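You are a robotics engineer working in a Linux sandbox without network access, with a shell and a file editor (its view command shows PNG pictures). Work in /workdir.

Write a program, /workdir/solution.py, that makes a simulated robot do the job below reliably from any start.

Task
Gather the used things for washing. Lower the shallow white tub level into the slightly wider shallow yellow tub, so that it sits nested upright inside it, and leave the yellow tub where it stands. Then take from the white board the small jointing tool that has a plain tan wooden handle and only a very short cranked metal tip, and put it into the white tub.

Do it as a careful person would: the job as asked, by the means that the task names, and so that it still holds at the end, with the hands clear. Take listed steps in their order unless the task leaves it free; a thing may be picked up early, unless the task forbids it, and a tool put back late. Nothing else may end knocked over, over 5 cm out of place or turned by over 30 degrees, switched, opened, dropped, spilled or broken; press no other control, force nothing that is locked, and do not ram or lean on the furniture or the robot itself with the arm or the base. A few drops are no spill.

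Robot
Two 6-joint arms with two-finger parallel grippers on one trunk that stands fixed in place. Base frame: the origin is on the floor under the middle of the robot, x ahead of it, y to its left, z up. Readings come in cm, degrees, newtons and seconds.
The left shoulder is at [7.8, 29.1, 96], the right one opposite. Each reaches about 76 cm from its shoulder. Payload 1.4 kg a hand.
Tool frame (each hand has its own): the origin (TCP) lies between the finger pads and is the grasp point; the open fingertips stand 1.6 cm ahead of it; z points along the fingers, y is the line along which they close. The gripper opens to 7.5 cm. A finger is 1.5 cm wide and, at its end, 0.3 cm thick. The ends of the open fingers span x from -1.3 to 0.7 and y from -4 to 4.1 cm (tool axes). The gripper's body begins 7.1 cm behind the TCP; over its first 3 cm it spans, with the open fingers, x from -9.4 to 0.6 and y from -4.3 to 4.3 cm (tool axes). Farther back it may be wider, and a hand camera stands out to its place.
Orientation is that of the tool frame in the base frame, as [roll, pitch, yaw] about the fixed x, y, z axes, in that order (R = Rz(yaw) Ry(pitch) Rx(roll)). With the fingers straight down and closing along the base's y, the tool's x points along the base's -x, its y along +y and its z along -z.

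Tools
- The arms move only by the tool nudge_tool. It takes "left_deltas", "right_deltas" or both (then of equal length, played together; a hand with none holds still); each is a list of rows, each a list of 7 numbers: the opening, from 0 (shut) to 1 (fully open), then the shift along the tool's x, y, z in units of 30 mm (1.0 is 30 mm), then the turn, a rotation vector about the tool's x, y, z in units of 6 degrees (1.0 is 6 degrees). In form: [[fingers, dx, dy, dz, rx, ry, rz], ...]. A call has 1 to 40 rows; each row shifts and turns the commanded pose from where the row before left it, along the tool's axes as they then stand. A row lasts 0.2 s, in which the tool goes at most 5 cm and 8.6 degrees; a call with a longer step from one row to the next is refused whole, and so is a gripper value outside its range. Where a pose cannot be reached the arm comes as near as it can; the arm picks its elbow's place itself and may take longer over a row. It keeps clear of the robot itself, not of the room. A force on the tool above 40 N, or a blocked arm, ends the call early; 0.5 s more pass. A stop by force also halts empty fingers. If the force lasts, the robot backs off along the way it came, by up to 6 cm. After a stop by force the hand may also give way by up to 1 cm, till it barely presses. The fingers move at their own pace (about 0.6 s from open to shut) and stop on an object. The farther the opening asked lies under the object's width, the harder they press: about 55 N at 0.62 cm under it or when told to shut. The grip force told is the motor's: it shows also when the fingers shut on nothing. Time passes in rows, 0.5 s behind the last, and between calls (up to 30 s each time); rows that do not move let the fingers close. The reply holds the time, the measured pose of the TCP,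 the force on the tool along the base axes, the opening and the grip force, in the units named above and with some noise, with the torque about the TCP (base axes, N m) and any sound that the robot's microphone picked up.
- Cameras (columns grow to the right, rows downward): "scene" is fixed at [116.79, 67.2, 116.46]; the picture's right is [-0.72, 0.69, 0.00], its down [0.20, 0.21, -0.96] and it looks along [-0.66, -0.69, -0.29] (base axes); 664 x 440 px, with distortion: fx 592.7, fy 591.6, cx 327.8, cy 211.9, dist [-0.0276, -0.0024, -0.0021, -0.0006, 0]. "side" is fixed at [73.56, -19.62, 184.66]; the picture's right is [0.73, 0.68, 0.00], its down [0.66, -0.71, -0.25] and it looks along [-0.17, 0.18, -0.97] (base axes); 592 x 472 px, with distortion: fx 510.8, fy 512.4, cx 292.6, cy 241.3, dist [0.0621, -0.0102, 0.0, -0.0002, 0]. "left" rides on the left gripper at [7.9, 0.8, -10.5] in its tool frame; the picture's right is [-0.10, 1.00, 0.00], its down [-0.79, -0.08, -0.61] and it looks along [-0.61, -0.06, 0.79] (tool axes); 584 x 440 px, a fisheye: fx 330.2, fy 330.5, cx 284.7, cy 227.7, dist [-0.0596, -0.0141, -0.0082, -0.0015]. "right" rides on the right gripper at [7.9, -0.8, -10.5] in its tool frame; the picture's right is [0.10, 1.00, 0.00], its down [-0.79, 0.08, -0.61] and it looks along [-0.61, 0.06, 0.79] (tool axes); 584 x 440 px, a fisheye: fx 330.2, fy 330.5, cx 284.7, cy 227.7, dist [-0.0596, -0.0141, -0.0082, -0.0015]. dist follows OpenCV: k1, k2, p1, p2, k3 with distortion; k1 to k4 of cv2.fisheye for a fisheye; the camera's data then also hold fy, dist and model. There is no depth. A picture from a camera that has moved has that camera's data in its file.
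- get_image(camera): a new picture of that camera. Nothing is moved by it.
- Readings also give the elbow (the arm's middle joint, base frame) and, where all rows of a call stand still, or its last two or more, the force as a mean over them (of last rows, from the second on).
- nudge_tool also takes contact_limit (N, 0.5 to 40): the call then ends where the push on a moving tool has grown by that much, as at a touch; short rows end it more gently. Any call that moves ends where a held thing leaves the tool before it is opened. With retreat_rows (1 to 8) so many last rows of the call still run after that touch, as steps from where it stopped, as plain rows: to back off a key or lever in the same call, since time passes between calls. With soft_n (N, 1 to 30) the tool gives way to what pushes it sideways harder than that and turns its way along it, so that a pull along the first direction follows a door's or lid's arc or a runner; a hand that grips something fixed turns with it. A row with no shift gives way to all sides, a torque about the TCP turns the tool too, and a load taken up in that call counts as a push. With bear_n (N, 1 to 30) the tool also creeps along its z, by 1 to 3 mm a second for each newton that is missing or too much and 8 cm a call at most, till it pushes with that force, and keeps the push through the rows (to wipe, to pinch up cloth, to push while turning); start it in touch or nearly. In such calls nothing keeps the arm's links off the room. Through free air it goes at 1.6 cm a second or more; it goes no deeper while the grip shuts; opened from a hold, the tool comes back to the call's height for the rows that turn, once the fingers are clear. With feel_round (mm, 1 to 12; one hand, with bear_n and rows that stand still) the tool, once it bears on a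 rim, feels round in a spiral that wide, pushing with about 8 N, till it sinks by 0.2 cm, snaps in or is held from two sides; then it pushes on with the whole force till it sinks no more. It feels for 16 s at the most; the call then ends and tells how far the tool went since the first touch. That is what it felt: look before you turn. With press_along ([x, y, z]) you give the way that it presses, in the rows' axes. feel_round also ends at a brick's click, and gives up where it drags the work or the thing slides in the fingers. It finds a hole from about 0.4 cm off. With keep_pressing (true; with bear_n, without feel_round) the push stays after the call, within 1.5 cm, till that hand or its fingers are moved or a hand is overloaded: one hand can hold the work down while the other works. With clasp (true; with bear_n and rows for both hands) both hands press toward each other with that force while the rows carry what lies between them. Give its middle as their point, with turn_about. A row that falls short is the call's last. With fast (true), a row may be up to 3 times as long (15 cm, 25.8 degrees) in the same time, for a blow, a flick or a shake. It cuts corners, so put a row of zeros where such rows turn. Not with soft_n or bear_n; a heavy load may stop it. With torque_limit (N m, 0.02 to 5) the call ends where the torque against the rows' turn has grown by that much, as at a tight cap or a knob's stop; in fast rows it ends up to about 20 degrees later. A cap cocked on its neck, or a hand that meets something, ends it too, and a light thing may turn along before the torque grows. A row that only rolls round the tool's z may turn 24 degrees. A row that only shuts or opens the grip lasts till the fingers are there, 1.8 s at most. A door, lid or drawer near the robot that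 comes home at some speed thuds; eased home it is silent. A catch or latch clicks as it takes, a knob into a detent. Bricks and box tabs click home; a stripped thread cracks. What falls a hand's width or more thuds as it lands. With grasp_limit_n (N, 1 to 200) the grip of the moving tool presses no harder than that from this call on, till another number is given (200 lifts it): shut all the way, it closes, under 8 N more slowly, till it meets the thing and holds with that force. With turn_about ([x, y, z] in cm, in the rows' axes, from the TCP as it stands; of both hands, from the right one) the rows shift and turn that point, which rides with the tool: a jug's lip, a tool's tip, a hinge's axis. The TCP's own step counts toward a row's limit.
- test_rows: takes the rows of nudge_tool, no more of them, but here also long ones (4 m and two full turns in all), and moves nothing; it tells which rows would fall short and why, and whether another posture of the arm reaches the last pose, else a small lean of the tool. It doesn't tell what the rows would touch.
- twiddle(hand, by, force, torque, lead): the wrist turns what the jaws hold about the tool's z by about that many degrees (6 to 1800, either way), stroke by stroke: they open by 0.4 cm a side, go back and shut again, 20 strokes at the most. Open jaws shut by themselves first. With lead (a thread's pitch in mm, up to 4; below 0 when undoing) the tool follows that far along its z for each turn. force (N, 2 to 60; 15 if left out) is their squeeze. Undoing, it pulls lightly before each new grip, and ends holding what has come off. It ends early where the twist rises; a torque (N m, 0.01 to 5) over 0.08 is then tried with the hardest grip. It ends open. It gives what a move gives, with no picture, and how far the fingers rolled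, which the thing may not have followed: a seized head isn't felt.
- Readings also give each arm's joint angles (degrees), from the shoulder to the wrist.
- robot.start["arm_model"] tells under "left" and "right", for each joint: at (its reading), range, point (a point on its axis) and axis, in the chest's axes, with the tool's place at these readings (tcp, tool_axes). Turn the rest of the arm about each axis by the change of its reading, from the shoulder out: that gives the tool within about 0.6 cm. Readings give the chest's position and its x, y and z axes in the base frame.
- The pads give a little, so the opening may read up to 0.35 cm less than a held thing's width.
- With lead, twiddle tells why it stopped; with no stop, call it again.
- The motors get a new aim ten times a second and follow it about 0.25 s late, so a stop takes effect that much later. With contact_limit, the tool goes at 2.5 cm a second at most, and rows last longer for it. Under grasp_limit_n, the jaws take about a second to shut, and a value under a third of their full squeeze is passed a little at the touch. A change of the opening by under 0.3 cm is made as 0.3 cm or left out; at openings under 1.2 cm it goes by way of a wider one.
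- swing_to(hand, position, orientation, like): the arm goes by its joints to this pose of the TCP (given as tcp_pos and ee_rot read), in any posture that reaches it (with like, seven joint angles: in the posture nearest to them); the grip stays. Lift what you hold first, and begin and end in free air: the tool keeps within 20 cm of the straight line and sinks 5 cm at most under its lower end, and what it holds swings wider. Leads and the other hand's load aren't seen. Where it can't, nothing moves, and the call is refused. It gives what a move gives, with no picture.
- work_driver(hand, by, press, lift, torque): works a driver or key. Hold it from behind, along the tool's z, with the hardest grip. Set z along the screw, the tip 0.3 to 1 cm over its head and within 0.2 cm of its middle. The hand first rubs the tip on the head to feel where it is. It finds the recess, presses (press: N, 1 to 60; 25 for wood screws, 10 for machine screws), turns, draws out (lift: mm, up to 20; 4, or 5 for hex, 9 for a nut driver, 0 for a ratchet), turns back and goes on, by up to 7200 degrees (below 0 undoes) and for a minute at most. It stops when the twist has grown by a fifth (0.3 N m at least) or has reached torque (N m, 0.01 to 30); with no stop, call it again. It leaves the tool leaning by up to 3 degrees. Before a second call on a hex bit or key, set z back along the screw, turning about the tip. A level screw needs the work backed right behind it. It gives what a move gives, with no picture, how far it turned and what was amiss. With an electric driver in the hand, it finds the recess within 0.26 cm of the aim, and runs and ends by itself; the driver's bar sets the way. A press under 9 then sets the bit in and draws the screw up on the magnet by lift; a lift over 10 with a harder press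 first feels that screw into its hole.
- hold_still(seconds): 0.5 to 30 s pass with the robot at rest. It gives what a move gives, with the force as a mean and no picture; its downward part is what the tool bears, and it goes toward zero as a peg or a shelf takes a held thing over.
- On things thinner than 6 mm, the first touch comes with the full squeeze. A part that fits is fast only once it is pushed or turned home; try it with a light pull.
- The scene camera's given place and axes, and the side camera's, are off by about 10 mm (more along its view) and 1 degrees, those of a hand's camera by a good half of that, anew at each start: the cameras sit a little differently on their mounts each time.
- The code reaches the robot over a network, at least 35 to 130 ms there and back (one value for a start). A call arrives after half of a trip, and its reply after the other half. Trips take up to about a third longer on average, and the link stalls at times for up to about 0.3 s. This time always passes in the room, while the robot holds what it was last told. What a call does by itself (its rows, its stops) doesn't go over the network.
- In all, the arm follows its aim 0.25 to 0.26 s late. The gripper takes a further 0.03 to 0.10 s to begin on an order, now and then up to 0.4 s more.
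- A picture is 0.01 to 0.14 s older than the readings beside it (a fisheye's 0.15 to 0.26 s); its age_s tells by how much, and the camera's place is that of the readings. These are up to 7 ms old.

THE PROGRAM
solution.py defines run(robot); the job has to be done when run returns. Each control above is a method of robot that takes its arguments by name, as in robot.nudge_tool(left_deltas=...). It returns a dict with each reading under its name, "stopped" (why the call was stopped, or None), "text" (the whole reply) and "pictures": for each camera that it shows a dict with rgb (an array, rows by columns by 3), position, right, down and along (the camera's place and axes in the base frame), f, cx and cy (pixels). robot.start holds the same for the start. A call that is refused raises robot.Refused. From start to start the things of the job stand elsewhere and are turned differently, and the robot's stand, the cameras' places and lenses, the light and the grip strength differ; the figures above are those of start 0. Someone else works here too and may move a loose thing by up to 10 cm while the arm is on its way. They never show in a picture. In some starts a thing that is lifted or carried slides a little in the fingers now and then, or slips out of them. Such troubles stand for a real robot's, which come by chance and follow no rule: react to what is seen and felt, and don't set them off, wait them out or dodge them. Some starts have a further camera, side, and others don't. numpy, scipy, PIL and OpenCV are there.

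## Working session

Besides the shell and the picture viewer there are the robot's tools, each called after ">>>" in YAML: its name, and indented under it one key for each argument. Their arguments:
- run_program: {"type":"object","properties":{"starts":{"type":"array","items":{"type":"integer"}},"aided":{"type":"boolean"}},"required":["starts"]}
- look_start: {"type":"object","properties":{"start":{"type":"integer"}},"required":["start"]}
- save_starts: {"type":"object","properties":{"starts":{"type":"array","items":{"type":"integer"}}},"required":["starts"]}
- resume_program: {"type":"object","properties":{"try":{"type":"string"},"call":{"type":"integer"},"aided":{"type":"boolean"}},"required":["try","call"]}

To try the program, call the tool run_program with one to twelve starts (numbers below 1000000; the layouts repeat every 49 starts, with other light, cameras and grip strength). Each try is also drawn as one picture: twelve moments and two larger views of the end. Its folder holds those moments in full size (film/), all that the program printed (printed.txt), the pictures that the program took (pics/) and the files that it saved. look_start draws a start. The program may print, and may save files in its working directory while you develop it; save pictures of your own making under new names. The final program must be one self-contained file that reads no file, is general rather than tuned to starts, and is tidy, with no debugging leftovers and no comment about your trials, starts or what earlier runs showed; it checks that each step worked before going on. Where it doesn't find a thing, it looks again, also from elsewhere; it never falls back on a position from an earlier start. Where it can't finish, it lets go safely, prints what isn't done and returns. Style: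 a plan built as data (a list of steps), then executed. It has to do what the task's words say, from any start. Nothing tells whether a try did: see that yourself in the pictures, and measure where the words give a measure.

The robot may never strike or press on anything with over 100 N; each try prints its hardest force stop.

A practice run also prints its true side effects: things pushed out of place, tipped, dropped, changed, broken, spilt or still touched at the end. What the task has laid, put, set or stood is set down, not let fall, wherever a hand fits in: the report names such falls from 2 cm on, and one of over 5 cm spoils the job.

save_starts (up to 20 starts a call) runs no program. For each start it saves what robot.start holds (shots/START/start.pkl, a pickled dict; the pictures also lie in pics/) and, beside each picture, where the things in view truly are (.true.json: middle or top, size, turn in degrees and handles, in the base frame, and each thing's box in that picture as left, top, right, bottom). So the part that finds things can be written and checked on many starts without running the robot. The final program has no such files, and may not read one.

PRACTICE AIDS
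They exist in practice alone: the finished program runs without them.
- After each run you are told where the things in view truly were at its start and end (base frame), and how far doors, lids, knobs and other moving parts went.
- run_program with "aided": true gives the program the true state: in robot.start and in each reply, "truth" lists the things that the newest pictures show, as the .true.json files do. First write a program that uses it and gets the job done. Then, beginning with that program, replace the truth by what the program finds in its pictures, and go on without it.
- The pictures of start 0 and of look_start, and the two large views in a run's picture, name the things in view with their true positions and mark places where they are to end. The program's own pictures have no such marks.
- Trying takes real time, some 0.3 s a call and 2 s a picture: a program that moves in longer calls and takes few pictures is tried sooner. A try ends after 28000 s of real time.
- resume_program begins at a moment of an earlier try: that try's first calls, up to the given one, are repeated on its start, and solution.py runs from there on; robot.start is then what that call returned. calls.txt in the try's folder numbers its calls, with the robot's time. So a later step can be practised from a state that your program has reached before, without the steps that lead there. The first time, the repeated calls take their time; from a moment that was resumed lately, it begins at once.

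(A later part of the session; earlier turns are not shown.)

```bash
cd /workdir; ls; cat build.sh; wc -l src/*.py; cat src/00_head.py src/10_geometry.py src/20_shapes.py
```

```text
__pycache__
build.sh
cam.py
exp1.py
exp2.py
exp_common.py
fing0.py
k0.py
kin.py
lib.py
mont.py
my
pics
reach.py
refine.py
runs
shots
show.py
solution.py
src
start0
t1.py
t10.py
t11.py
t2.py
t3.py
t4.py
t5.py
t6.py
t7.py
t8.py
t9.py
tab.py
tab2.py
tubfit0.py
z.py
#!/bin/sh
if [ "$1" = final ]; then cat src/[0-8]*.py > solution.py; else cat src/*.py > solution.py; fi
python -m py_compile solution.py && wc -l solution.py
    8 src/00_head.py
  107 src/10_geometry.py
  142 src/20_shapes.py
  155 src/30_view.py
  118 src/40_finding.py
   47 src/50_linkage.py
   96 src/60_planning.py
   84 src/70_hand.py
  234 src/80_job.py
   68 src/90_debug.py
 1059 total
from dataclasses import dataclass
from itertools import chain

import cv2
import numpy as np
from scipy.optimize import least_squares
from scipy.spatial.transform import Rotation

# ---------------------------------------------------------------- geometry (cm, degrees)

X, Y, Z = np.eye(3)
FINGERS_DOWN = np.diag([-1.0, 1.0, -1.0])


def norm(v):
    return float(np.linalg.norm(v))


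def unit(v):
    v = np.asarray(v, float)
    return v / (np.linalg.norm(v, axis=-1, keepdims=True) + 1e-12)


def spin(rotvec):
    """Rotation matrices for rotation vectors in degrees."""
    return Rotation.from_rotvec(np.asarray(rotvec, float), degrees=True).as_matrix()


def rotvec_of(R):
    return Rotation.from_matrix(R).as_rotvec(degrees=True)


def wrapped(degrees):
    return (degrees + 180) % 360 - 180


def bearing(v):
    return np.degrees(np.arctan2(v[..., 1], v[..., 0]))


def toward(degrees):
    a = np.radians(degrees)
    return np.stack([np.cos(a), np.sin(a), np.zeros_like(a)], -1)


def angle_between(a, b):
    return float(np.degrees(np.arccos(np.clip(unit(a) @ unit(b), -1, 1))))


def aligning(a, b):
    """The least rotation that takes direction a to direction b."""
    return spin(unit(np.cross(a, b)) * angle_between(a, b))


def about(axis, degrees):
    return spin(np.multiply.outer(degrees, axis))


def excess(value, limit=0.0):
    return np.maximum(value - limit, 0.0)


class Pose:
    """A place p and axes R, or arrays of them; calling it maps points of its own frame outward."""

    def __init__(self, p=(0, 0, 0), R=np.eye(3)):
        self.p, self.R = np.array(p, float), np.array(R, float)

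    def __call__(self, points):
        points = np.asarray(points, float)
        if points.ndim == 1:
            return self.R @ points + self.p
        return self.turn(points) + self.p[..., None, :]

    def __getitem__(self, index):
        return Pose(self.p[index], self.R[index] if self.R.ndim > 2 else self.R)

    def turn(self, directions):
        return directions @ self.R.swapaxes(-1, -2)

    def __matmul__(self, other):
        return Pose((self.R @ other.p[..., None])[..., 0] + self.p, self.R @ other.R)

    def inverse(self):
        back = self.R.swapaxes(-1, -2)
        return Pose(-(back @ self.p[..., None])[..., 0], back)

    def shifted(self, by):
        return Pose(self.p + by, self.R)

    def raised(self, by):
        return self.shifted(np.multiply.outer(by, Z))

    def blend(self, other, t):
        return Pose(self.p + np.multiply.outer(t, other.p - self.p), self.R @ about(rotvec_of(self.R.T @ other.R), t))

    def gap(self, other):
        """Distance and angle to another pose."""
        return norm(other.p - self.p), norm(rotvec_of(self.R.T @ other.R))


def cheapest(cost, *ranges):
    """The arguments within the ranges at which a vectorised cost is least, and that cost."""
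    low, high = np.array(ranges, float).T
    rng = np.random.default_rng(0)
    tries = rng.uniform(low, high, (800 * len(ranges), len(ranges)))
    for _ in range(12):
        costs = cost(*tries.T)
        best = tries[np.argsort(costs)[:40]]
        steps = best[rng.integers(40, size=600)] - best[rng.integers(40, size=600)]
        offspring = best[rng.integers(20, size=600)] + steps * rng.uniform(0, 0.9, (600, 1))
        tries = np.clip(np.vstack([best, offspring + rng.normal(0, 0.005, steps.shape) * (high - low)]), low, high)
    return tries[0], float(costs.min())


# ---------------------------------------------------------------- shapes of the things

BENCH_Z = 76.2          # heights at which a search begins; each close look measures them anew
BOARD_Z = 77.8


def along_line(points, count):
    """Evenly spaced points of a polyline, with its directions there."""
    points = np.asarray(points, float)
    run = np.r_[0, np.cumsum(np.linalg.norm(np.diff(points, axis=0), axis=1))]
    at = (np.arange(count) + 0.5) / count * run[-1]
    piece = np.searchsorted(run, at) - 1
    direction = unit(np.diff(points, axis=0))[piece]
    return points[piece] + direction * (at - run[piece])[:, None], direction


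def rod_edges(centres, directions, radius, eye):
    """Both outlines of a round rod as seen from the eye."""
    side = unit(np.cross(directions, eye - centres)) * np.reshape(radius, (-1, 1))
    return np.concatenate([centres + side, centres - side], -2), np.concatenate([directions, directions], -2)


def silhouette(cloud, eye, count):
    """The outline of a convex cloud of points as seen from the eye."""
    rays = (cloud - eye) @ aligning(Z, cloud.mean(0) - eye)
    corners = cv2.convexHull((rays[:, :2] / rays[:, 2:]).astype(np.float32), returnPoints=False).ravel()
    loop = np.roll(corners, -corners.argmin())
    return along_line(cloud[np.r_[loop, loop[0]]], count)


class Tub:
    """A cone with a bead round its rim. Its frame lies at the rim's top, z up."""
    BEAD = 0.27
    RING = toward(np.arange(0, 360, 6.0))
    ROUND = np.cross(Z, RING)
    middle = np.zeros(3)

    def __init__(self, name, rim, foot, height):
        self.name, self.rim, self.foot, self.height = name, rim, foot, height
        self.wall = rim + 0.07
        self.slope = (self.wall - foot) / height
        self.rods = self.RING[::3] * rim - Z * self.BEAD, self.ROUND[::3], self.BEAD

    def outline(self, eye):
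        parts = [rod_edges(self.RING * self.rim - Z * self.BEAD, self.ROUND, self.BEAD, eye)]
        level = self.wall + self.slope * eye[2]
        facing = self.RING @ eye > level
        parts.append(((self.RING * self.foot - Z * self.height)[facing], self.ROUND[facing]))
        if abs(level) < 0.95 * norm(eye[:2]):
            for side in (-1, 1):
                out = toward(bearing(eye) + side * np.degrees(np.arccos(level / norm(eye[:2]))))
                parts.append(along_line([out * self.wall - Z * 1.5, out * self.foot - Z * self.height], 8))
        return [np.vstack(part) for part in zip(*parts)]

    def hulls(self):
        return [np.vstack([self.RING * (self.rim + self.BEAD), self.RING * self.foot - Z * self.height])]

    def overlap(self, pose, balls, margin):
        """How far balls (x, y, z, radius) that ride on a pose in this frame must rise to clear tub and bench."""
        centres, radii = pose(balls[:, :3]), balls[:, 3]
        r, wide = np.hypot(centres[..., 0], centres[..., 1]), radii + margin
        inner, outer = self.rim - self.BEAD, self.rim + self.BEAD + 0.7
        beside = excess(np.maximum(inner - r, r - outer))
        on_rim = np.sqrt(excess(wide ** 2 - beside ** 2)) - margin
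        within = np.maximum(0.25 - self.height + radii, (r + wide - inner) / self.slope)
        lowest = np.where(beside < wide, on_rim, np.where(r < inner, within, 1.0 - self.height + radii))
        return (lowest - centres[..., 2]).max(-1)


class Jointer:
    """A turned handle along x from its butt, and a crank to one side (1 left, -1 right)."""
    name = "jointer"
    STATIONS = np.array([0.0, 0.4, 1.0, 2.2, 4.0, 6.0, 8.0, 9.7, 10.9, 11.4])
    RADII = np.array([0.81, 1.04, 1.11, 1.2, 1.27, 1.28, 1.27, 1.19, 1.07, 0.81])
    RADIUS = RADII.max()
    CRANK = np.array([[11.85, 0.0, -0.14], [12.02, 5.41, -1.0], [15.61, 5.06, -0.95]])
    WIRE = 0.17
    middle = np.array([6.4, 0.0, 0.0])

    def __init__(self, side):
        self.crank = self.CRANK * [1, side, 1]
        ring = np.roll(Tub.RING, 1, axis=1)
        self.handle = np.vstack([X * s + ring * r for s, r in zip(self.STATIONS, self.RADII)])
        axis, wire = along_line([X * 0.4, X * 11.0], 10), along_line(self.crank, 9)
        radii = np.r_[np.interp(axis[0][:, 0], self.STATIONS, self.RADII), np.full(9, self.WIRE)]
        self.rods = np.vstack([axis[0], wire[0]]), np.vstack([axis[1], wire[1]]), radii
        self.balls = np.vstack([np.c_[self.rods[0], radii], np.c_[self.crank, np.full(3, self.WIRE)]])

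    def pieces(self, eye):
        """The outlines of the handle, the shank and the tip."""
        elbow, corner, tip = self.crank
        return [silhouette(self.handle, eye, 50),
                rod_edges(*along_line([0.75 * elbow + 0.25 * corner, corner], 12), self.WIRE, eye),
                rod_edges(*along_line([corner, tip], 10), self.WIRE, eye)]

    def outline(self, eye):
        return [np.vstack(part) for part in zip(*self.pieces(eye))]

    def hulls(self):
        return [self.handle, self.crank[:2], self.crank[1:]]


class Fingers:
    """Both fingers at a given opening, in the tool frame."""
    TIP = 1.6
    BACK = np.array([[0.5, 0.28, 1.63], [0.51, 0.77, -1.16], [0.48, 1.59, -3.06], [0.54, 2.36, -5.07],
                     [0.2, 2.55, -5.8]])
    CREASE = np.array([[0.43, -0.03, 1.6], [0.67, 0.37, -5.6]])
    FRONT = np.array([[-0.37, 0.02, 1.75], [-1.69, 0.0, 0.29], [-2.79, 0.1, -0.8], [-4.94, 0.22, -3.22]])
    BODY = np.array([[x, y, z] for x in (-9.4, 0.6) for y in np.linspace(-6.5, 6.5, 7) for z in (-5.8, -10.0)])
    FINGER_BALLS = np.array([[0.25, 0.15, 1.4, 0.22], [0.15, 0.3, 0.2, 0.35], [0.1, 0.4, -1.1, 0.45],
                             [0.0, 0.7, -2.5, 0.7], [-0.3, 1.0, -4.0, 1.0], [-0.6, 1.2, -5.5, 1.3],
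                             [-0.3, 0.1, 1.4, 0.22], [-1.3, 0.2, 0.3, 0.3], [-2.4, 0.25, -0.8, 0.35],
                             [-3.5, 0.3, -2.0, 0.4], [-4.5, 0.4, -3.2, 0.5]])
    WRIST_BALLS = np.array([[x, y, -8.6, 1.6] for x in (-1.0, -4.4, -7.8) for y in (-4.0, 0.0, 4.0)]
                           + [[9.0, 0.0, -11.9, 2.0], [-4.4, 0.0, -14.0, 4.0], [-4.4, 0.0, -20.0, 4.0]])
    middle = np.zeros(3)

    def __init__(self, opening):
        self.opening = opening
        centres, radii = self.FINGER_BALLS[:, :3], self.FINGER_BALLS[:, 3]
        self.balls = np.vstack([np.c_[finger, radii] for finger in self.both(centres)] + [self.WRIST_BALLS])

    def both(self, points):
        return [(np.asarray(points) + Y * self.opening / 2) * [1, side, 1] for side in (-1, 1)]

    def outline(self, eye):
        lines = ((self.BACK, 24), (self.CREASE, 10), (self.FRONT, 18), ([self.CREASE[0], self.BACK[0]], 2))
        parts = [along_line(line, count) for points, count in lines for line in self.both(points)]
        return [np.vstack(part) for part in zip(*parts)]

    def hulls(self):
        tip = np.vstack([self.BACK[:2], self.CREASE[:1], self.FRONT[:3]])
        root = np.vstack([self.BACK[1:], self.CREASE[1:], self.FRONT[2:], [[-7.5, 0.3, -6.0]]])
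        return self.both(tip) + self.both(root) + [self.BODY]


WHITE = Tub("white tub", rim=6.4, foot=5.56, height=6.42)
YELLOW = Tub("yellow tub", rim=7.08, foot=5.92, height=6.92)
JOINTER, JOINTER_OVERTURNED = Jointer(-1), Jointer(1)
```

```bash
cd /workdir; cat src/30_view.py src/40_finding.py src/50_linkage.py
```

```text
# ---------------------------------------------------------------- pictures

class View:
    """One picture with its camera, and the thin edges in it with their directions."""

    def __init__(self, picture, camera=None):
        self.rgb = picture["rgb"]
        self.camera = camera or self.camera_of(picture)
        self.focal = np.array([picture["f"], picture.get("fy", picture["f"])], float)
        self.centre = np.array([picture["cx"], picture["cy"]], float)
        self.lens = np.array(picture.get("dist", np.zeros(5)), float)
        self.fisheye = picture.get("model") == "fisheye"
        self.shade = cv2.GaussianBlur((self.rgb / 255.0).astype(np.float32) ** 0.6, (0, 0), 0.8)
        self.edges = self._thin_edges()
        self.clear = np.zeros(self.rgb.shape[:2], np.uint8)
        self.clear[3:-3, 3:-3] = 1
        if self.fisheye:
            rows, cols = np.indices(self.clear.shape)
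            self.clear[np.hypot(cols - self.centre[0], rows - self.centre[1]) > 0.93 * self.focal[0]] = 0
        self._blurred = {}

    @staticmethod
    def camera_of(picture):
        u, _, vt = np.linalg.svd(np.array([picture[k] for k in ("right", "down", "along")], float).T)
        return Pose(picture["position"], u @ vt)

    def _thin_edges(self):
        """Per pixel: the edge's strength (0 to 1) times the cosine and sine of twice its normal's angle."""
        gx, gy = cv2.Sobel(self.shade, -1, 1, 0) / 8, cv2.Sobel(self.shade, -1, 0, 1) / 8
        a, b = (gx * gx - gy * gy).mean(2), (2 * gx * gy).mean(2)
        power = np.hypot(a, b) + 1e-12
        normal = np.arctan2(b, a) / 2
        rows, cols = np.indices(power.shape, np.float32)
        dx, dy = np.cos(normal), np.sin(normal)
        crest = np.maximum(cv2.remap(power, cols + dx, rows + dy, cv2.INTER_LINEAR),
                           cv2.remap(power, cols - dx, rows - dy, cv2.INTER_LINEAR)) <= power
        return np.dstack([a, b]) * (crest / (power + 0.011 ** 2))[..., None]

    def project(self, points):
        x, y, z = np.moveaxis((points - self.camera.p) @ self.camera.R, -1, 0)
        k = self.lens
        if self.fisheye:
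            r = np.hypot(x, y) + 1e-9
            t = np.minimum(np.arctan2(r, z), 1.25)
            t2 = t * t
            gain = t * (1 + t2 * (k[0] + t2 * (k[1] + t2 * (k[2] + t2 * k[3])))) / r
            return np.stack([x * gain, y * gain], -1) * self.focal + self.centre
        z = np.maximum(z, 1e-3)
        x, y = np.clip(x / z, -1.2, 1.2), np.clip(y / z, -1.2, 1.2)
        r2 = x * x + y * y
        gain = 1 + r2 * (k[0] + r2 * (k[1] + r2 * k[4]))
        return np.stack([x * gain + 2 * k[2] * x * y + k[3] * (r2 + 2 * x * x),
                         y * gain + k[2] * (r2 + 2 * y * y) + 2 * k[3] * x * y], -1) * self.focal + self.centre

    def pixels_per_cm(self, point):
        return self.focal[0] / norm(point - self.camera.p)

    @staticmethod
    def sample(image, pixels):
        flat = pixels.reshape(-1, 2).astype(np.float32)
        grid = np.resize(flat, (len(flat) // 1024 + 1, 1024, 2))
        values = cv2.remap(image, grid, None, cv2.INTER_LINEAR).reshape(grid.size // 2, -1)[:len(flat)]
        return values.reshape(pixels.shape[:-1] + image.shape[2:])

    def within(self, points):
        pixels = self.project(points)
        return ((pixels > 0) & (pixels < self.rgb.shape[1::-1])).all(-1)

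    def shows(self, points):
        return self.sample(self.clear, self.project(points)) > 0

    def cover(self, shape, pose):
        """Leave out of account what a shape hides."""
        for points in shape.hulls():
            hull = cv2.convexHull(self.project(pose(points)).round().astype(np.int32))
            cv2.fillConvexPoly(self.clear, hull, 0)
            cv2.polylines(self.clear, [hull], True, 0, 6)
        self._blurred = {}

    def trace(self, points, directions):
        """Pixels of outline points, and the outline's unit normals there."""
        pixels = self.project(points)
        return pixels, unit(self.project(points + 0.05 * directions) - pixels)[..., ::-1] * [1, -1]

    def support(self, points, directions, blur):
        """For each outline point, how well an edge of its direction lies within the blur (up to 1)."""
        blur = max(1.2, round(2 * blur) / 2)
        if blur not in self._blurred:
            self._blurred[blur] = cv2.GaussianBlur(self.edges * self.clear[..., None], (0, 0), blur) * 2.5 * blur
        pixels, n = self.trace(points, directions)
        found = self.sample(self._blurred[blur], pixels)
        return np.minimum(found[..., 0] * (n[..., 0] ** 2 - n[..., 1] ** 2)
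                          + found[..., 1] * 2 * n[..., 0] * n[..., 1], 1.0)

    def nearest_edges(self, pixels, normals):
        """The strongest step in colour close along each normal, and whether there is one."""
        offsets = np.arange(-2.5, 2.6, 0.25)
        ahead, behind = (self.sample(self.shade, pixels[:, None] + (offsets + d)[:, None] * normals[:, None])
                         for d in (0.6, -0.6))
        step = np.linalg.norm(ahead - behind, axis=-1)
        best = step.argmax(1)
        found = (best > 0) & (best < len(offsets) - 1) & (step.max(1) > 0.02)
        return pixels + offsets[best, None] * normals, found & (self.sample(self.clear, pixels) > 0)


@dataclass
class Sighting:
    """Where a shape lies, what share of its outline is in view, and how well that part fits."""
    shape: object
    pose: Pose
    score: float = 0.0
    seen: float = 0.0

    @property
    def middle(self):
        return self.pose(self.shape.middle)


def fit(view, shape, guess, shift, turn):
    """Fit a shape's outline to the edges. shift and turn say how far off the guess may be along its axes."""
    spread = np.r_[np.broadcast_to(shift, 3), np.broadcast_to(turn, 3)] + 1e-3
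    pivot = shape.middle
    rng = np.random.default_rng(0)

    def pose_at(x):
        R = spin(x[..., 3:])
        return guess @ Pose(pivot + x[..., :3] - R @ pivot, R)

    def outline_at(x):
        return shape.outline(pose_at(x).inverse()(view.camera.p))

    x, cover = np.zeros(6), np.diag(spread ** 2)
    widest = np.clip(0.3 * spread[:3].max() * view.pixels_per_cm(guess(pivot)), 1.5, 7.0)
    for blur, count in zip(np.geomspace(widest, 1.2, 8), (1500, 600, 400, 300, 250, 250, 200, 200)):
        points, directions = outline_at(x)
        tries = np.vstack([x, rng.multivariate_normal(x, cover, count)])
        poses = pose_at(tries)
        merit = view.support(poses(points), poses.turn(directions), blur).mean(1) - 0.002 * ((tries / spread) ** 2).sum(1)
        best = tries[np.argsort(-merit)[:25]]
        x, cover = best.mean(0), 1.5 * np.cov(best.T) + np.diag((0.02 * spread) ** 2)
    for _ in range(3):
        points, directions = outline_at(x)
        pixels, normals = view.trace(pose_at(x)(points), pose_at(x).turn(directions))
        edges, found = view.nearest_edges(pixels, normals)

        def misses(x):
            return np.r_[((view.project(pose_at(x)(points)) - edges) * normals).sum(1)[found], 0.5 * x / spread]

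        x = least_squares(misses, x, loss="soft_l1", f_scale=0.4, x_scale=spread, max_nfev=12).x
    pose = pose_at(x)
    shown = view.shows(pose(points))
    score = view.support(pose(points), pose.turn(directions), 1.2)[shown].sum() / max(shown.sum(), 10)
    return Sighting(shape, pose, float(score), float(shown.mean()))


# ---------------------------------------------------------------- finding things in a picture

def rods_support(view, poses, rods, blur):
    centres, directions, radii = rods
    directions = np.broadcast_to(poses.turn(directions), poses.p.shape[:-1] + directions.shape)
    return view.support(*rod_edges(poses(centres), directions, radii, view.camera.p), blur).mean(-1)


def peaks(places, merits, apart, count):
    """Indices of the best places, each some way from the better ones."""
    left, kept = np.argsort(-merits)[:200 * count], []
    while len(left) and len(kept) < count:
        kept.append(left[0])
        left = left[np.linalg.norm(places[left] - places[left[0]], axis=1) > apart]
    return kept


def places_in_view(view, centre, radius):
    """A grid on a level disc, as far as it is in view, and the blur that suits its spacing."""
    ticks = np.arange(-radius, radius, 0.6)
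    offsets = np.stack(np.meshgrid(ticks, ticks, [0.0]), -1).reshape(-1, 3)
    places = centre + offsets[np.linalg.norm(offsets, axis=1) <= radius]
    blur = np.clip(0.3 * view.pixels_per_cm(centre), 1.5, 7.0)
    return places[view.within(places)], blur


def whiteness(view, pose):
    """About 1.15 for the inside of a white tub and 0.6 for a yellow one, in warm light and in cold."""
    spots = pose(np.vstack([Tub.RING[::4] * r - Z * 0.7 for r in (1.5, 3.0, 4.5)]))
    red, green, blue = view.sample(view.rgb, view.project(spots))[view.shows(spots)].T + 2.0
    return float(np.median(red * blue / green ** 2 * (green / 100) ** 0.35)) if len(green) else 0.9


def tub_likeness(view, found):
    sign = 1 if found.shape is WHITE else -1
    off_colour = excess(0.03, sign * (whiteness(view, found.pose) - 0.9))
    return found.score - 2 * off_colour - excess(0.3, found.seen)


def tub_guesses(view, tub, centre, radius):
    places, blur = places_in_view(view, centre, radius)
    if not len(places):
        return []
    merits = rods_support(view, Pose(places), tub.rods, blur)
    return [Sighting(tub, Pose(places[i])) for i in peaks(places, merits, 3.0, 5)]


def mottling(view, pose):
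    """How much a handle's brightness varies from spot to spot along it."""
    eye = pose.inverse()(view.camera.p)
    facing = about(X, np.degrees(np.arctan2(eye[2], eye[1])) + np.array([-30, -10, 10, 30])) @ Y
    spots = pose(np.outer(np.arange(1.5, 10.0, 0.4), X) + 1.2 * facing[:, None])
    shade, shown = view.sample(view.shade, view.project(spots)) + 0.03, view.shows(spots)
    bumps = abs(shade[:, 1:-1] * 2 / (shade[:, :-2] + shade[:, 2:]) - 1).mean(-1)[shown[:, :-2] & shown[:, 2:]]
    return float(np.percentile(bumps, 65)) if len(bumps) else 1.0


def jointer_likeness(view, found):
    """High only where a plain handle's sides and ends, the shank and the short tip all fit."""
    eye = found.pose.inverse()(view.camera.p)
    (points, directions), *crank = found.shape.pieces(eye)
    butt, front, left = points[:, 0] < 0.45, points[:, 0] > 10.85, points @ np.cross(X, eye) > 0
    handle = [(points[part], directions[part]) for part in (butt, front, left & ~butt & ~front, ~left & ~butt & ~front)]
    scores = []
    for points, directions in handle + crank:
        shown = view.shows(found.pose(points))
        if shown.sum() >= 3:
            scores.append(view.support(found.pose(points[shown]), found.pose.turn(directions[shown]), 1.5).mean())
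    if len(scores) < 4:
        return 0.0
    return np.mean(scores + sorted(scores)[:2]) - 15 * excess(mottling(view, found.pose), 0.014) - 0.03 * (6 - len(scores))


def jointer_guesses(view, centre, radius):
    """First any bar as thick as the handle, then each way in which the crank may stand out from it."""
    places, blur = places_in_view(view, centre, radius)
    places = places[unit(view.camera.p - places)[:, 2] > 0.35]
    if not len(places):
        return []
    headings = np.arange(0, 180, 10.0)
    bar = along_line([-X * 5, X * 5], 5) + (1.22,)
    merits = np.array([rods_support(view, Pose(places, about(Z, a)), bar, blur) for a in headings])
    along, across, turn = np.reshape(np.meshgrid(np.arange(-7.4, -3.9, 0.55), [-0.3, 0, 0.3],
                                                 np.add.outer([0, 180], np.arange(-8, 9, 4.0))), (3, -1))
    variants = Pose(R=about(Z, turn)) @ Pose(np.c_[along, across, 0 * along])
    guesses = []
    for i in peaks(places, merits.max(0), 1.3, 60):
        poses = Pose(places[i], about(Z, headings[merits[:, i].argmax()])) @ variants
        for shape in (JOINTER, JOINTER_OVERTURNED):
            merit = rods_support(view, poses, shape.rods, 0.8 * blur)
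            pose = poses[merit.argmax()]
            guesses.append(Sighting(shape, pose, merit.max() - 5 * excess(mottling(view, pose), 0.014)))
    marks = np.array([np.r_[guess.pose.p, guess.pose(guess.shape.crank[2])] for guess in guesses])
    return [guesses[i] for i in peaks(marks, np.array([guess.score for guess in guesses]), 2.5, 6)]


def confirm(view, guesses, slack=1.0):
    """Fit the guesses; the one that then looks most like its thing, if any does."""
    best, least = None, 0.45
    for guess in guesses:
        if isinstance(guess.shape, Tub):
            found = fit(view, guess.shape, guess.pose, 0.7 * slack, (2.5, 2.5, 0))
            likeness = tub_likeness(view, found)
        else:
            found = fit(view, guess.shape, guess.pose, np.array([0.6, 0.5, 0.3]) * slack, 2.5)
            likeness = jointer_likeness(view, found)
        if likeness > least:
            best, least = found, likeness
    return best


def search(view, shape, centre, radius):
    """Look for a thing that rests level, with its middle on a disc."""
    if isinstance(shape, Tub):
        return confirm(view, tub_guesses(view, shape, centre, radius))
    return confirm(view, jointer_guesses(view, centre, radius))


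# ---------------------------------------------------------------- what an arm can reach

class Linkage:
    """An arm's joint angles for poses of its tool, with the elbow up."""
    JOINTS = [0, 1, 3, 4, 5, 6]

    def __init__(self, model, chest):
        points, axes = np.array(model["point"]) + chest, np.array(model["axis"])
        tool = Pose(np.array(model["tcp"]) + chest, np.transpose(model["tool_axes"]))
        fingers, out = tool.R[:, 2], unit(np.cross(axes[1], Z))
        wrist = points[6] + fingers * ((points[5] - points[6]) @ fingers)
        self.base, self.wrist = points[0] * [1, 1, 0], tool.inverse()(wrist)
        chain = (np.array([points[1], points[3], points[4], wrist]) - self.base) @ (out + 1j * Z)
        self.shoulder, self.links = chain[0], abs(np.diff(chain))
        self.low, self.high = np.array(model["range"])[self.JOINTS].T
        self.now = np.array(model["at"])[self.JOINTS]
        pitch = np.cross(out, Z)
        self.signs = np.sign((axes[self.JOINTS] * [Z, pitch, pitch, pitch, out, fingers]).sum(1))
        self.zero = self._angles(tool)[0]

    def _angles(self, pose):
        upper, fore, hand = self.links
        wrist, fingers = pose(self.wrist) - self.base, pose.R[..., 2]
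        out = toward(bearing(wrist))
        plane = out + 1j * Z
        dip = np.angle((fingers * plane).sum(-1))
        span = (wrist * plane).sum(-1) - hand * np.exp(1j * dip) - self.shoulder
        elbow = -np.arccos(np.clip((abs(span) ** 2 - upper ** 2 - fore ** 2) / (2 * upper * fore), -1, 1))
        lift = np.angle(span / (upper + fore * np.exp(1j * elbow)))
        sway = np.arcsin(np.clip((fingers * np.cross(Z, out)).sum(-1), -1, 1))
        under = out * np.sin(dip)[..., None] - Z * np.cos(dip)[..., None]
        roll = np.arctan2((np.cross(under, pose.R[..., 0]) * fingers).sum(-1), (under * pose.R[..., 0]).sum(-1))
        angles = np.degrees(np.stack([np.radians(bearing(wrist)), lift, elbow, dip - lift - elbow, sway, roll], -1))
        return angles, upper + fore - abs(span)

    def margins(self, pose):
        """The length that the arm has to spare, and the least angle left to a joint's end."""
        angles, spare = self._angles(pose)
        joints = self.now + self.signs * wrapped(angles - self.zero)
        return spare, np.minimum(joints - self.low, self.high - joints).min(-1)

    def strain(self, pose):
        """0 for an easy pose, 1 at the edge of what is safe to ask for, and steeply more beyond."""
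        spare, angle = self.margins(pose)
        return (excess(4.0, spare) / 3.0) ** 4 + (excess(12.0, angle) / 8.0) ** 4
```

```bash
cd /workdir; cat src/60_planning.py src/70_hand.py
```

```text
# ---------------------------------------------------------------- choosing grips and set-down poses

RIM_DEPTH = 1.5         # how far the fingertips reach down the white tub's wall
RIM_OPENING = 4.5
TUB_HOVER = 8.6         # height of the carried tub's rim over the yellow one's
SEATED = 0.2            # and its height when nested
LYING_DEPTH = 2.5       # how far the jointer's middle lies under the rim when its butt rests in the tub


def tip_advance(depth, lean):
    """How far along the fingers the TCP lies past a point that their tips are to pass by this depth."""
    lean = np.radians(lean)
    return (depth - 0.45 * abs(np.sin(lean))) / np.cos(lean) - Fingers.TIP


def rim_grip(heading, side, lean, skew):
    """The tool's pose in a tub's frame that pinches the wall on its left (1) or right (-1).

    With a skew the fingers meet the wall askew and swing the tub square to them as they shut.
    """
    R = about(Z, skew) @ about(X, -side * np.degrees(WHITE.slope)) @ about(Y, -lean) @ FINGERS_DOWN
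    wall = np.multiply.outer(side, Y) * (WHITE.rim - 0.1) - Z * RIM_DEPTH / 2
    return Pose(R=about(Z, heading)) @ Pose(wall + R[..., 2] * tip_advance(RIM_DEPTH / 2, lean)[..., None], R)


def plan_tub(linkage, white, yellow):
    """Cost, grip in the white tub's frame, and the turn of the tub on its way to the yellow one."""
    balls = Fingers(RIM_OPENING).balls

    def cost(side, lean, skew, take, give):
        grip = white @ rim_grip(take, np.sign(side), lean, skew)
        seat = yellow @ rim_grip(give, np.sign(side), lean, 0 * skew)
        strain = sum(linkage.strain(pose) for pose in (grip, grip.raised(TUB_HOVER), seat, seat.raised(TUB_HOVER)))
        bump = excess(YELLOW.overlap(yellow.inverse() @ grip, balls, 2.5))
        twist = sum((wrapped(heading - bearing(tub.p - linkage.base)) / 70) ** 2
                    for heading, tub in ((take, white), (give, yellow)))
        return 0.5 * strain + 3 * bump + twist + ((lean - 25) / 25) ** 2 + (skew / 15) ** 2

    (side, lean, skew, take, give), least = cheapest(cost, (-1, 1), (0, 58), (-45, 45), (-150, 150), (-150, 150))
    side = np.sign(side)
    return least, rim_grip(take, side, lean, skew), RIM_OPENING, rim_grip(take, side, lean, 0.0), give - take - skew


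def handle_opening(tilt):
    """A hand that tilts round the handle opens less, or its lower finger would meet the board early."""
    return 2 * Jointer.RADIUS + np.interp(abs(tilt), [5, 25], [2.8, 1.0])


def handle_grip(station, lean, tilt, facing):
    """The tool's pose in the jointer's frame that holds its handle, facing the crank (1) or the butt (-1)."""
    R = about(X, tilt) @ about(Z, 90 - 90 * facing) @ about(Y, -lean) @ FINGERS_DOWN
    slant = np.radians(abs(tilt))
    depth = np.minimum(0.9, (Jointer.RADIUS - (Jointer.RADIUS + 0.3) * np.sin(slant)) / np.cos(slant))
    return Pose(np.multiply.outer(station, X) + R[..., 2] * tip_advance(depth, lean)[..., None], R)


LAYING_RANGES = (-180, 180), (25, 65), (-90, 90), (-3, 4), (-4, 4)


def laid_in_tub(shape, grip, heading, rise, roll, along, across):
    """The jointer's pose in the tub's frame, butt down and as low as it and the hand that holds it can go."""
    R = about(Y, -rise) @ about(X, roll)
    offset = np.multiply.outer(along, X) + np.multiply.outer(across, Y)
    pose = Pose(R=about(Z, heading)) @ Pose(offset - R @ shape.middle, R)
    fingers = Fingers(2 * Jointer.RADIUS + 1.2).balls
    return pose.raised(np.maximum(WHITE.overlap(pose, shape.balls, 0.5), WHITE.overlap(pose @ grip, fingers, 0.4) + 0.3))


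def laying_cost(linkage, shape, grip, tub, *laying):
    pose = laid_in_tub(shape, grip, *laying)
    tool = tub @ pose @ grip
    drop = pose(shape.middle)[..., 2] + LYING_DEPTH
    twist = (wrapped(bearing(tool.R[..., 1]) - 90 - bearing(tub.p - linkage.base)) / 90) ** 2
    return drop + 3 * excess(drop, 1.6) + 0.3 * (linkage.strain(tool) + linkage.strain(tool.raised(8.0)) + twist)


def plan_jointer(linkage, jointer, tub):
    """Cost, grip in the jointer's frame and opening, such that the same hand can lay it into the tub."""
    def cost(station, lean, tilt, facing, *laying):
        grip = handle_grip(station, lean, tilt, np.sign(facing))
        tool = jointer.pose @ grip
        strain = linkage.strain(tool) + linkage.strain(tool.raised(4.0))
        bump = excess(WHITE.overlap(tub.inverse() @ tool, Fingers.WRIST_BALLS, 2.0))
        awkward = (tilt / 20) ** 2 + ((station - 6.5) / 3) ** 2 + ((lean - 20) / 30) ** 2 + (facing < 0)
        return 0.3 * (strain + awkward) + bump + laying_cost(linkage, jointer.shape, grip, tub, *laying)

    (station, lean, tilt, facing, *_), least = cheapest(cost, (3, 10), (-20, 44), (-38, 38), (-0.5, 1), *LAYING_RANGES)
    return least, handle_grip(station, lean, tilt, np.sign(facing)), handle_opening(tilt)


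def plan_laying(linkage, shape, grip, tub):
    """Cost and the jointer's pose in the tub's frame for a grip as it has turned out."""
    laying, least = cheapest(lambda *laying: laying_cost(linkage, shape, grip, tub, *laying), *LAYING_RANGES)
    return least, laid_in_tub(shape, grip, *laying)


# ---------------------------------------------------------------- moving a hand

FULL_OPENING = 7.5


class Setback(Exception):
    """A step did not work out; the text says why."""


class Hand:
    """One arm with its gripper and its camera."""

    def __init__(self, robot, readings, side):
        self.robot, self.readings, self.side = robot, readings, side
        self.linkage = Linkage(readings["arm_model"][side], np.array(readings["chest position"]))
        self.opening = FULL_OPENING
        view = View(readings["pictures"][side])
        self.mount = fit(view, Fingers(self.width), self.pose, 0.6, 0.4).pose.inverse() @ view.camera

    @property
    def pose(self):
        turn = Rotation.from_euler("xyz", self.readings[self.side + "_ee_rot"], degrees=True)
        return Pose(self.readings[self.side + "_tcp_pos"], turn.as_matrix())

    @property
    def width(self):
        return self.readings[self.side + "_width"]

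    def play(self, steps, **limits):
        """Play rows of shifts and turns, and come to rest. Returns why they were stopped, if they were."""
        rows = [[self.opening / FULL_OPENING, *map(float, step)] for step in [*steps, np.zeros(6), np.zeros(6)]]
        for first in range(0, len(rows), 40):
            reply = self.robot.nudge_tool(**{self.side + "_deltas": rows[first:first + 40]}, **limits)
            self.readings.update(reply)
            if reply["stopped"]:
                return reply["stopped"]
        return None

    def move(self, *goals, pace=2.5, **limits):
        """Go by straight lines through the goals, by at most pace cm a row."""
        steps, at = [], self.pose
        for goal in goals:
            distance, angle = at.gap(goal)
            path = at.blend(goal, np.linspace(0, 1, int(max(distance, angle / 2) / pace) + 2))
            hops = path[:-1].inverse() @ path[1:]
            steps.extend(np.c_[hops.p / 3, rotvec_of(hops.R) / 6])
            at = goal
        return self.play(steps, **limits)

    def settle(self, goal, tolerance=0.25, **options):
        """Move, and make up for what the soft joints leave short."""
        for _ in range(3):
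            stopped = self.move(goal, **options)
            distance, angle = self.pose.gap(goal)
            if stopped or (distance < tolerance and angle < 5 * tolerance):
                break
        return stopped

    def set_opening(self, opening):
        self.opening = opening
        self.play([np.zeros(6)] * 2)

    def look(self):
        view = View(self.robot.get_image(camera=self.side)["pictures"][self.side], self.pose @ self.mount)
        view.cover(Fingers(self.width), self.pose)
        return view

    def outpost(self, angle, distance, height, lean):
        """A pose that faces away from the arm's base, at an angle that counts toward the arm's own side."""
        heading = angle if self.side == "left" else -angle
        return Pose(self.linkage.base + toward(heading) * distance + Z * height,
                    about(Z, heading) @ about(Y, -lean) @ FINGERS_DOWN)

    def travel(self, goal, floor):
        """Go to a pose by a way on which no part of the hand is lower than the floor, but at its ends."""
        def lifted(pose):
            balls = Fingers(self.width).balls
            return pose.raised(excess(floor, (pose(balls[:, :3])[:, 2] - balls[:, 3]).min()))

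        if norm(goal.p - self.pose.p) < 1.0:
            return self.move(goal)
        return self.move(lifted(self.pose), lifted(self.pose.blend(goal, 0.5)), lifted(goal), goal, pace=3.5)
```

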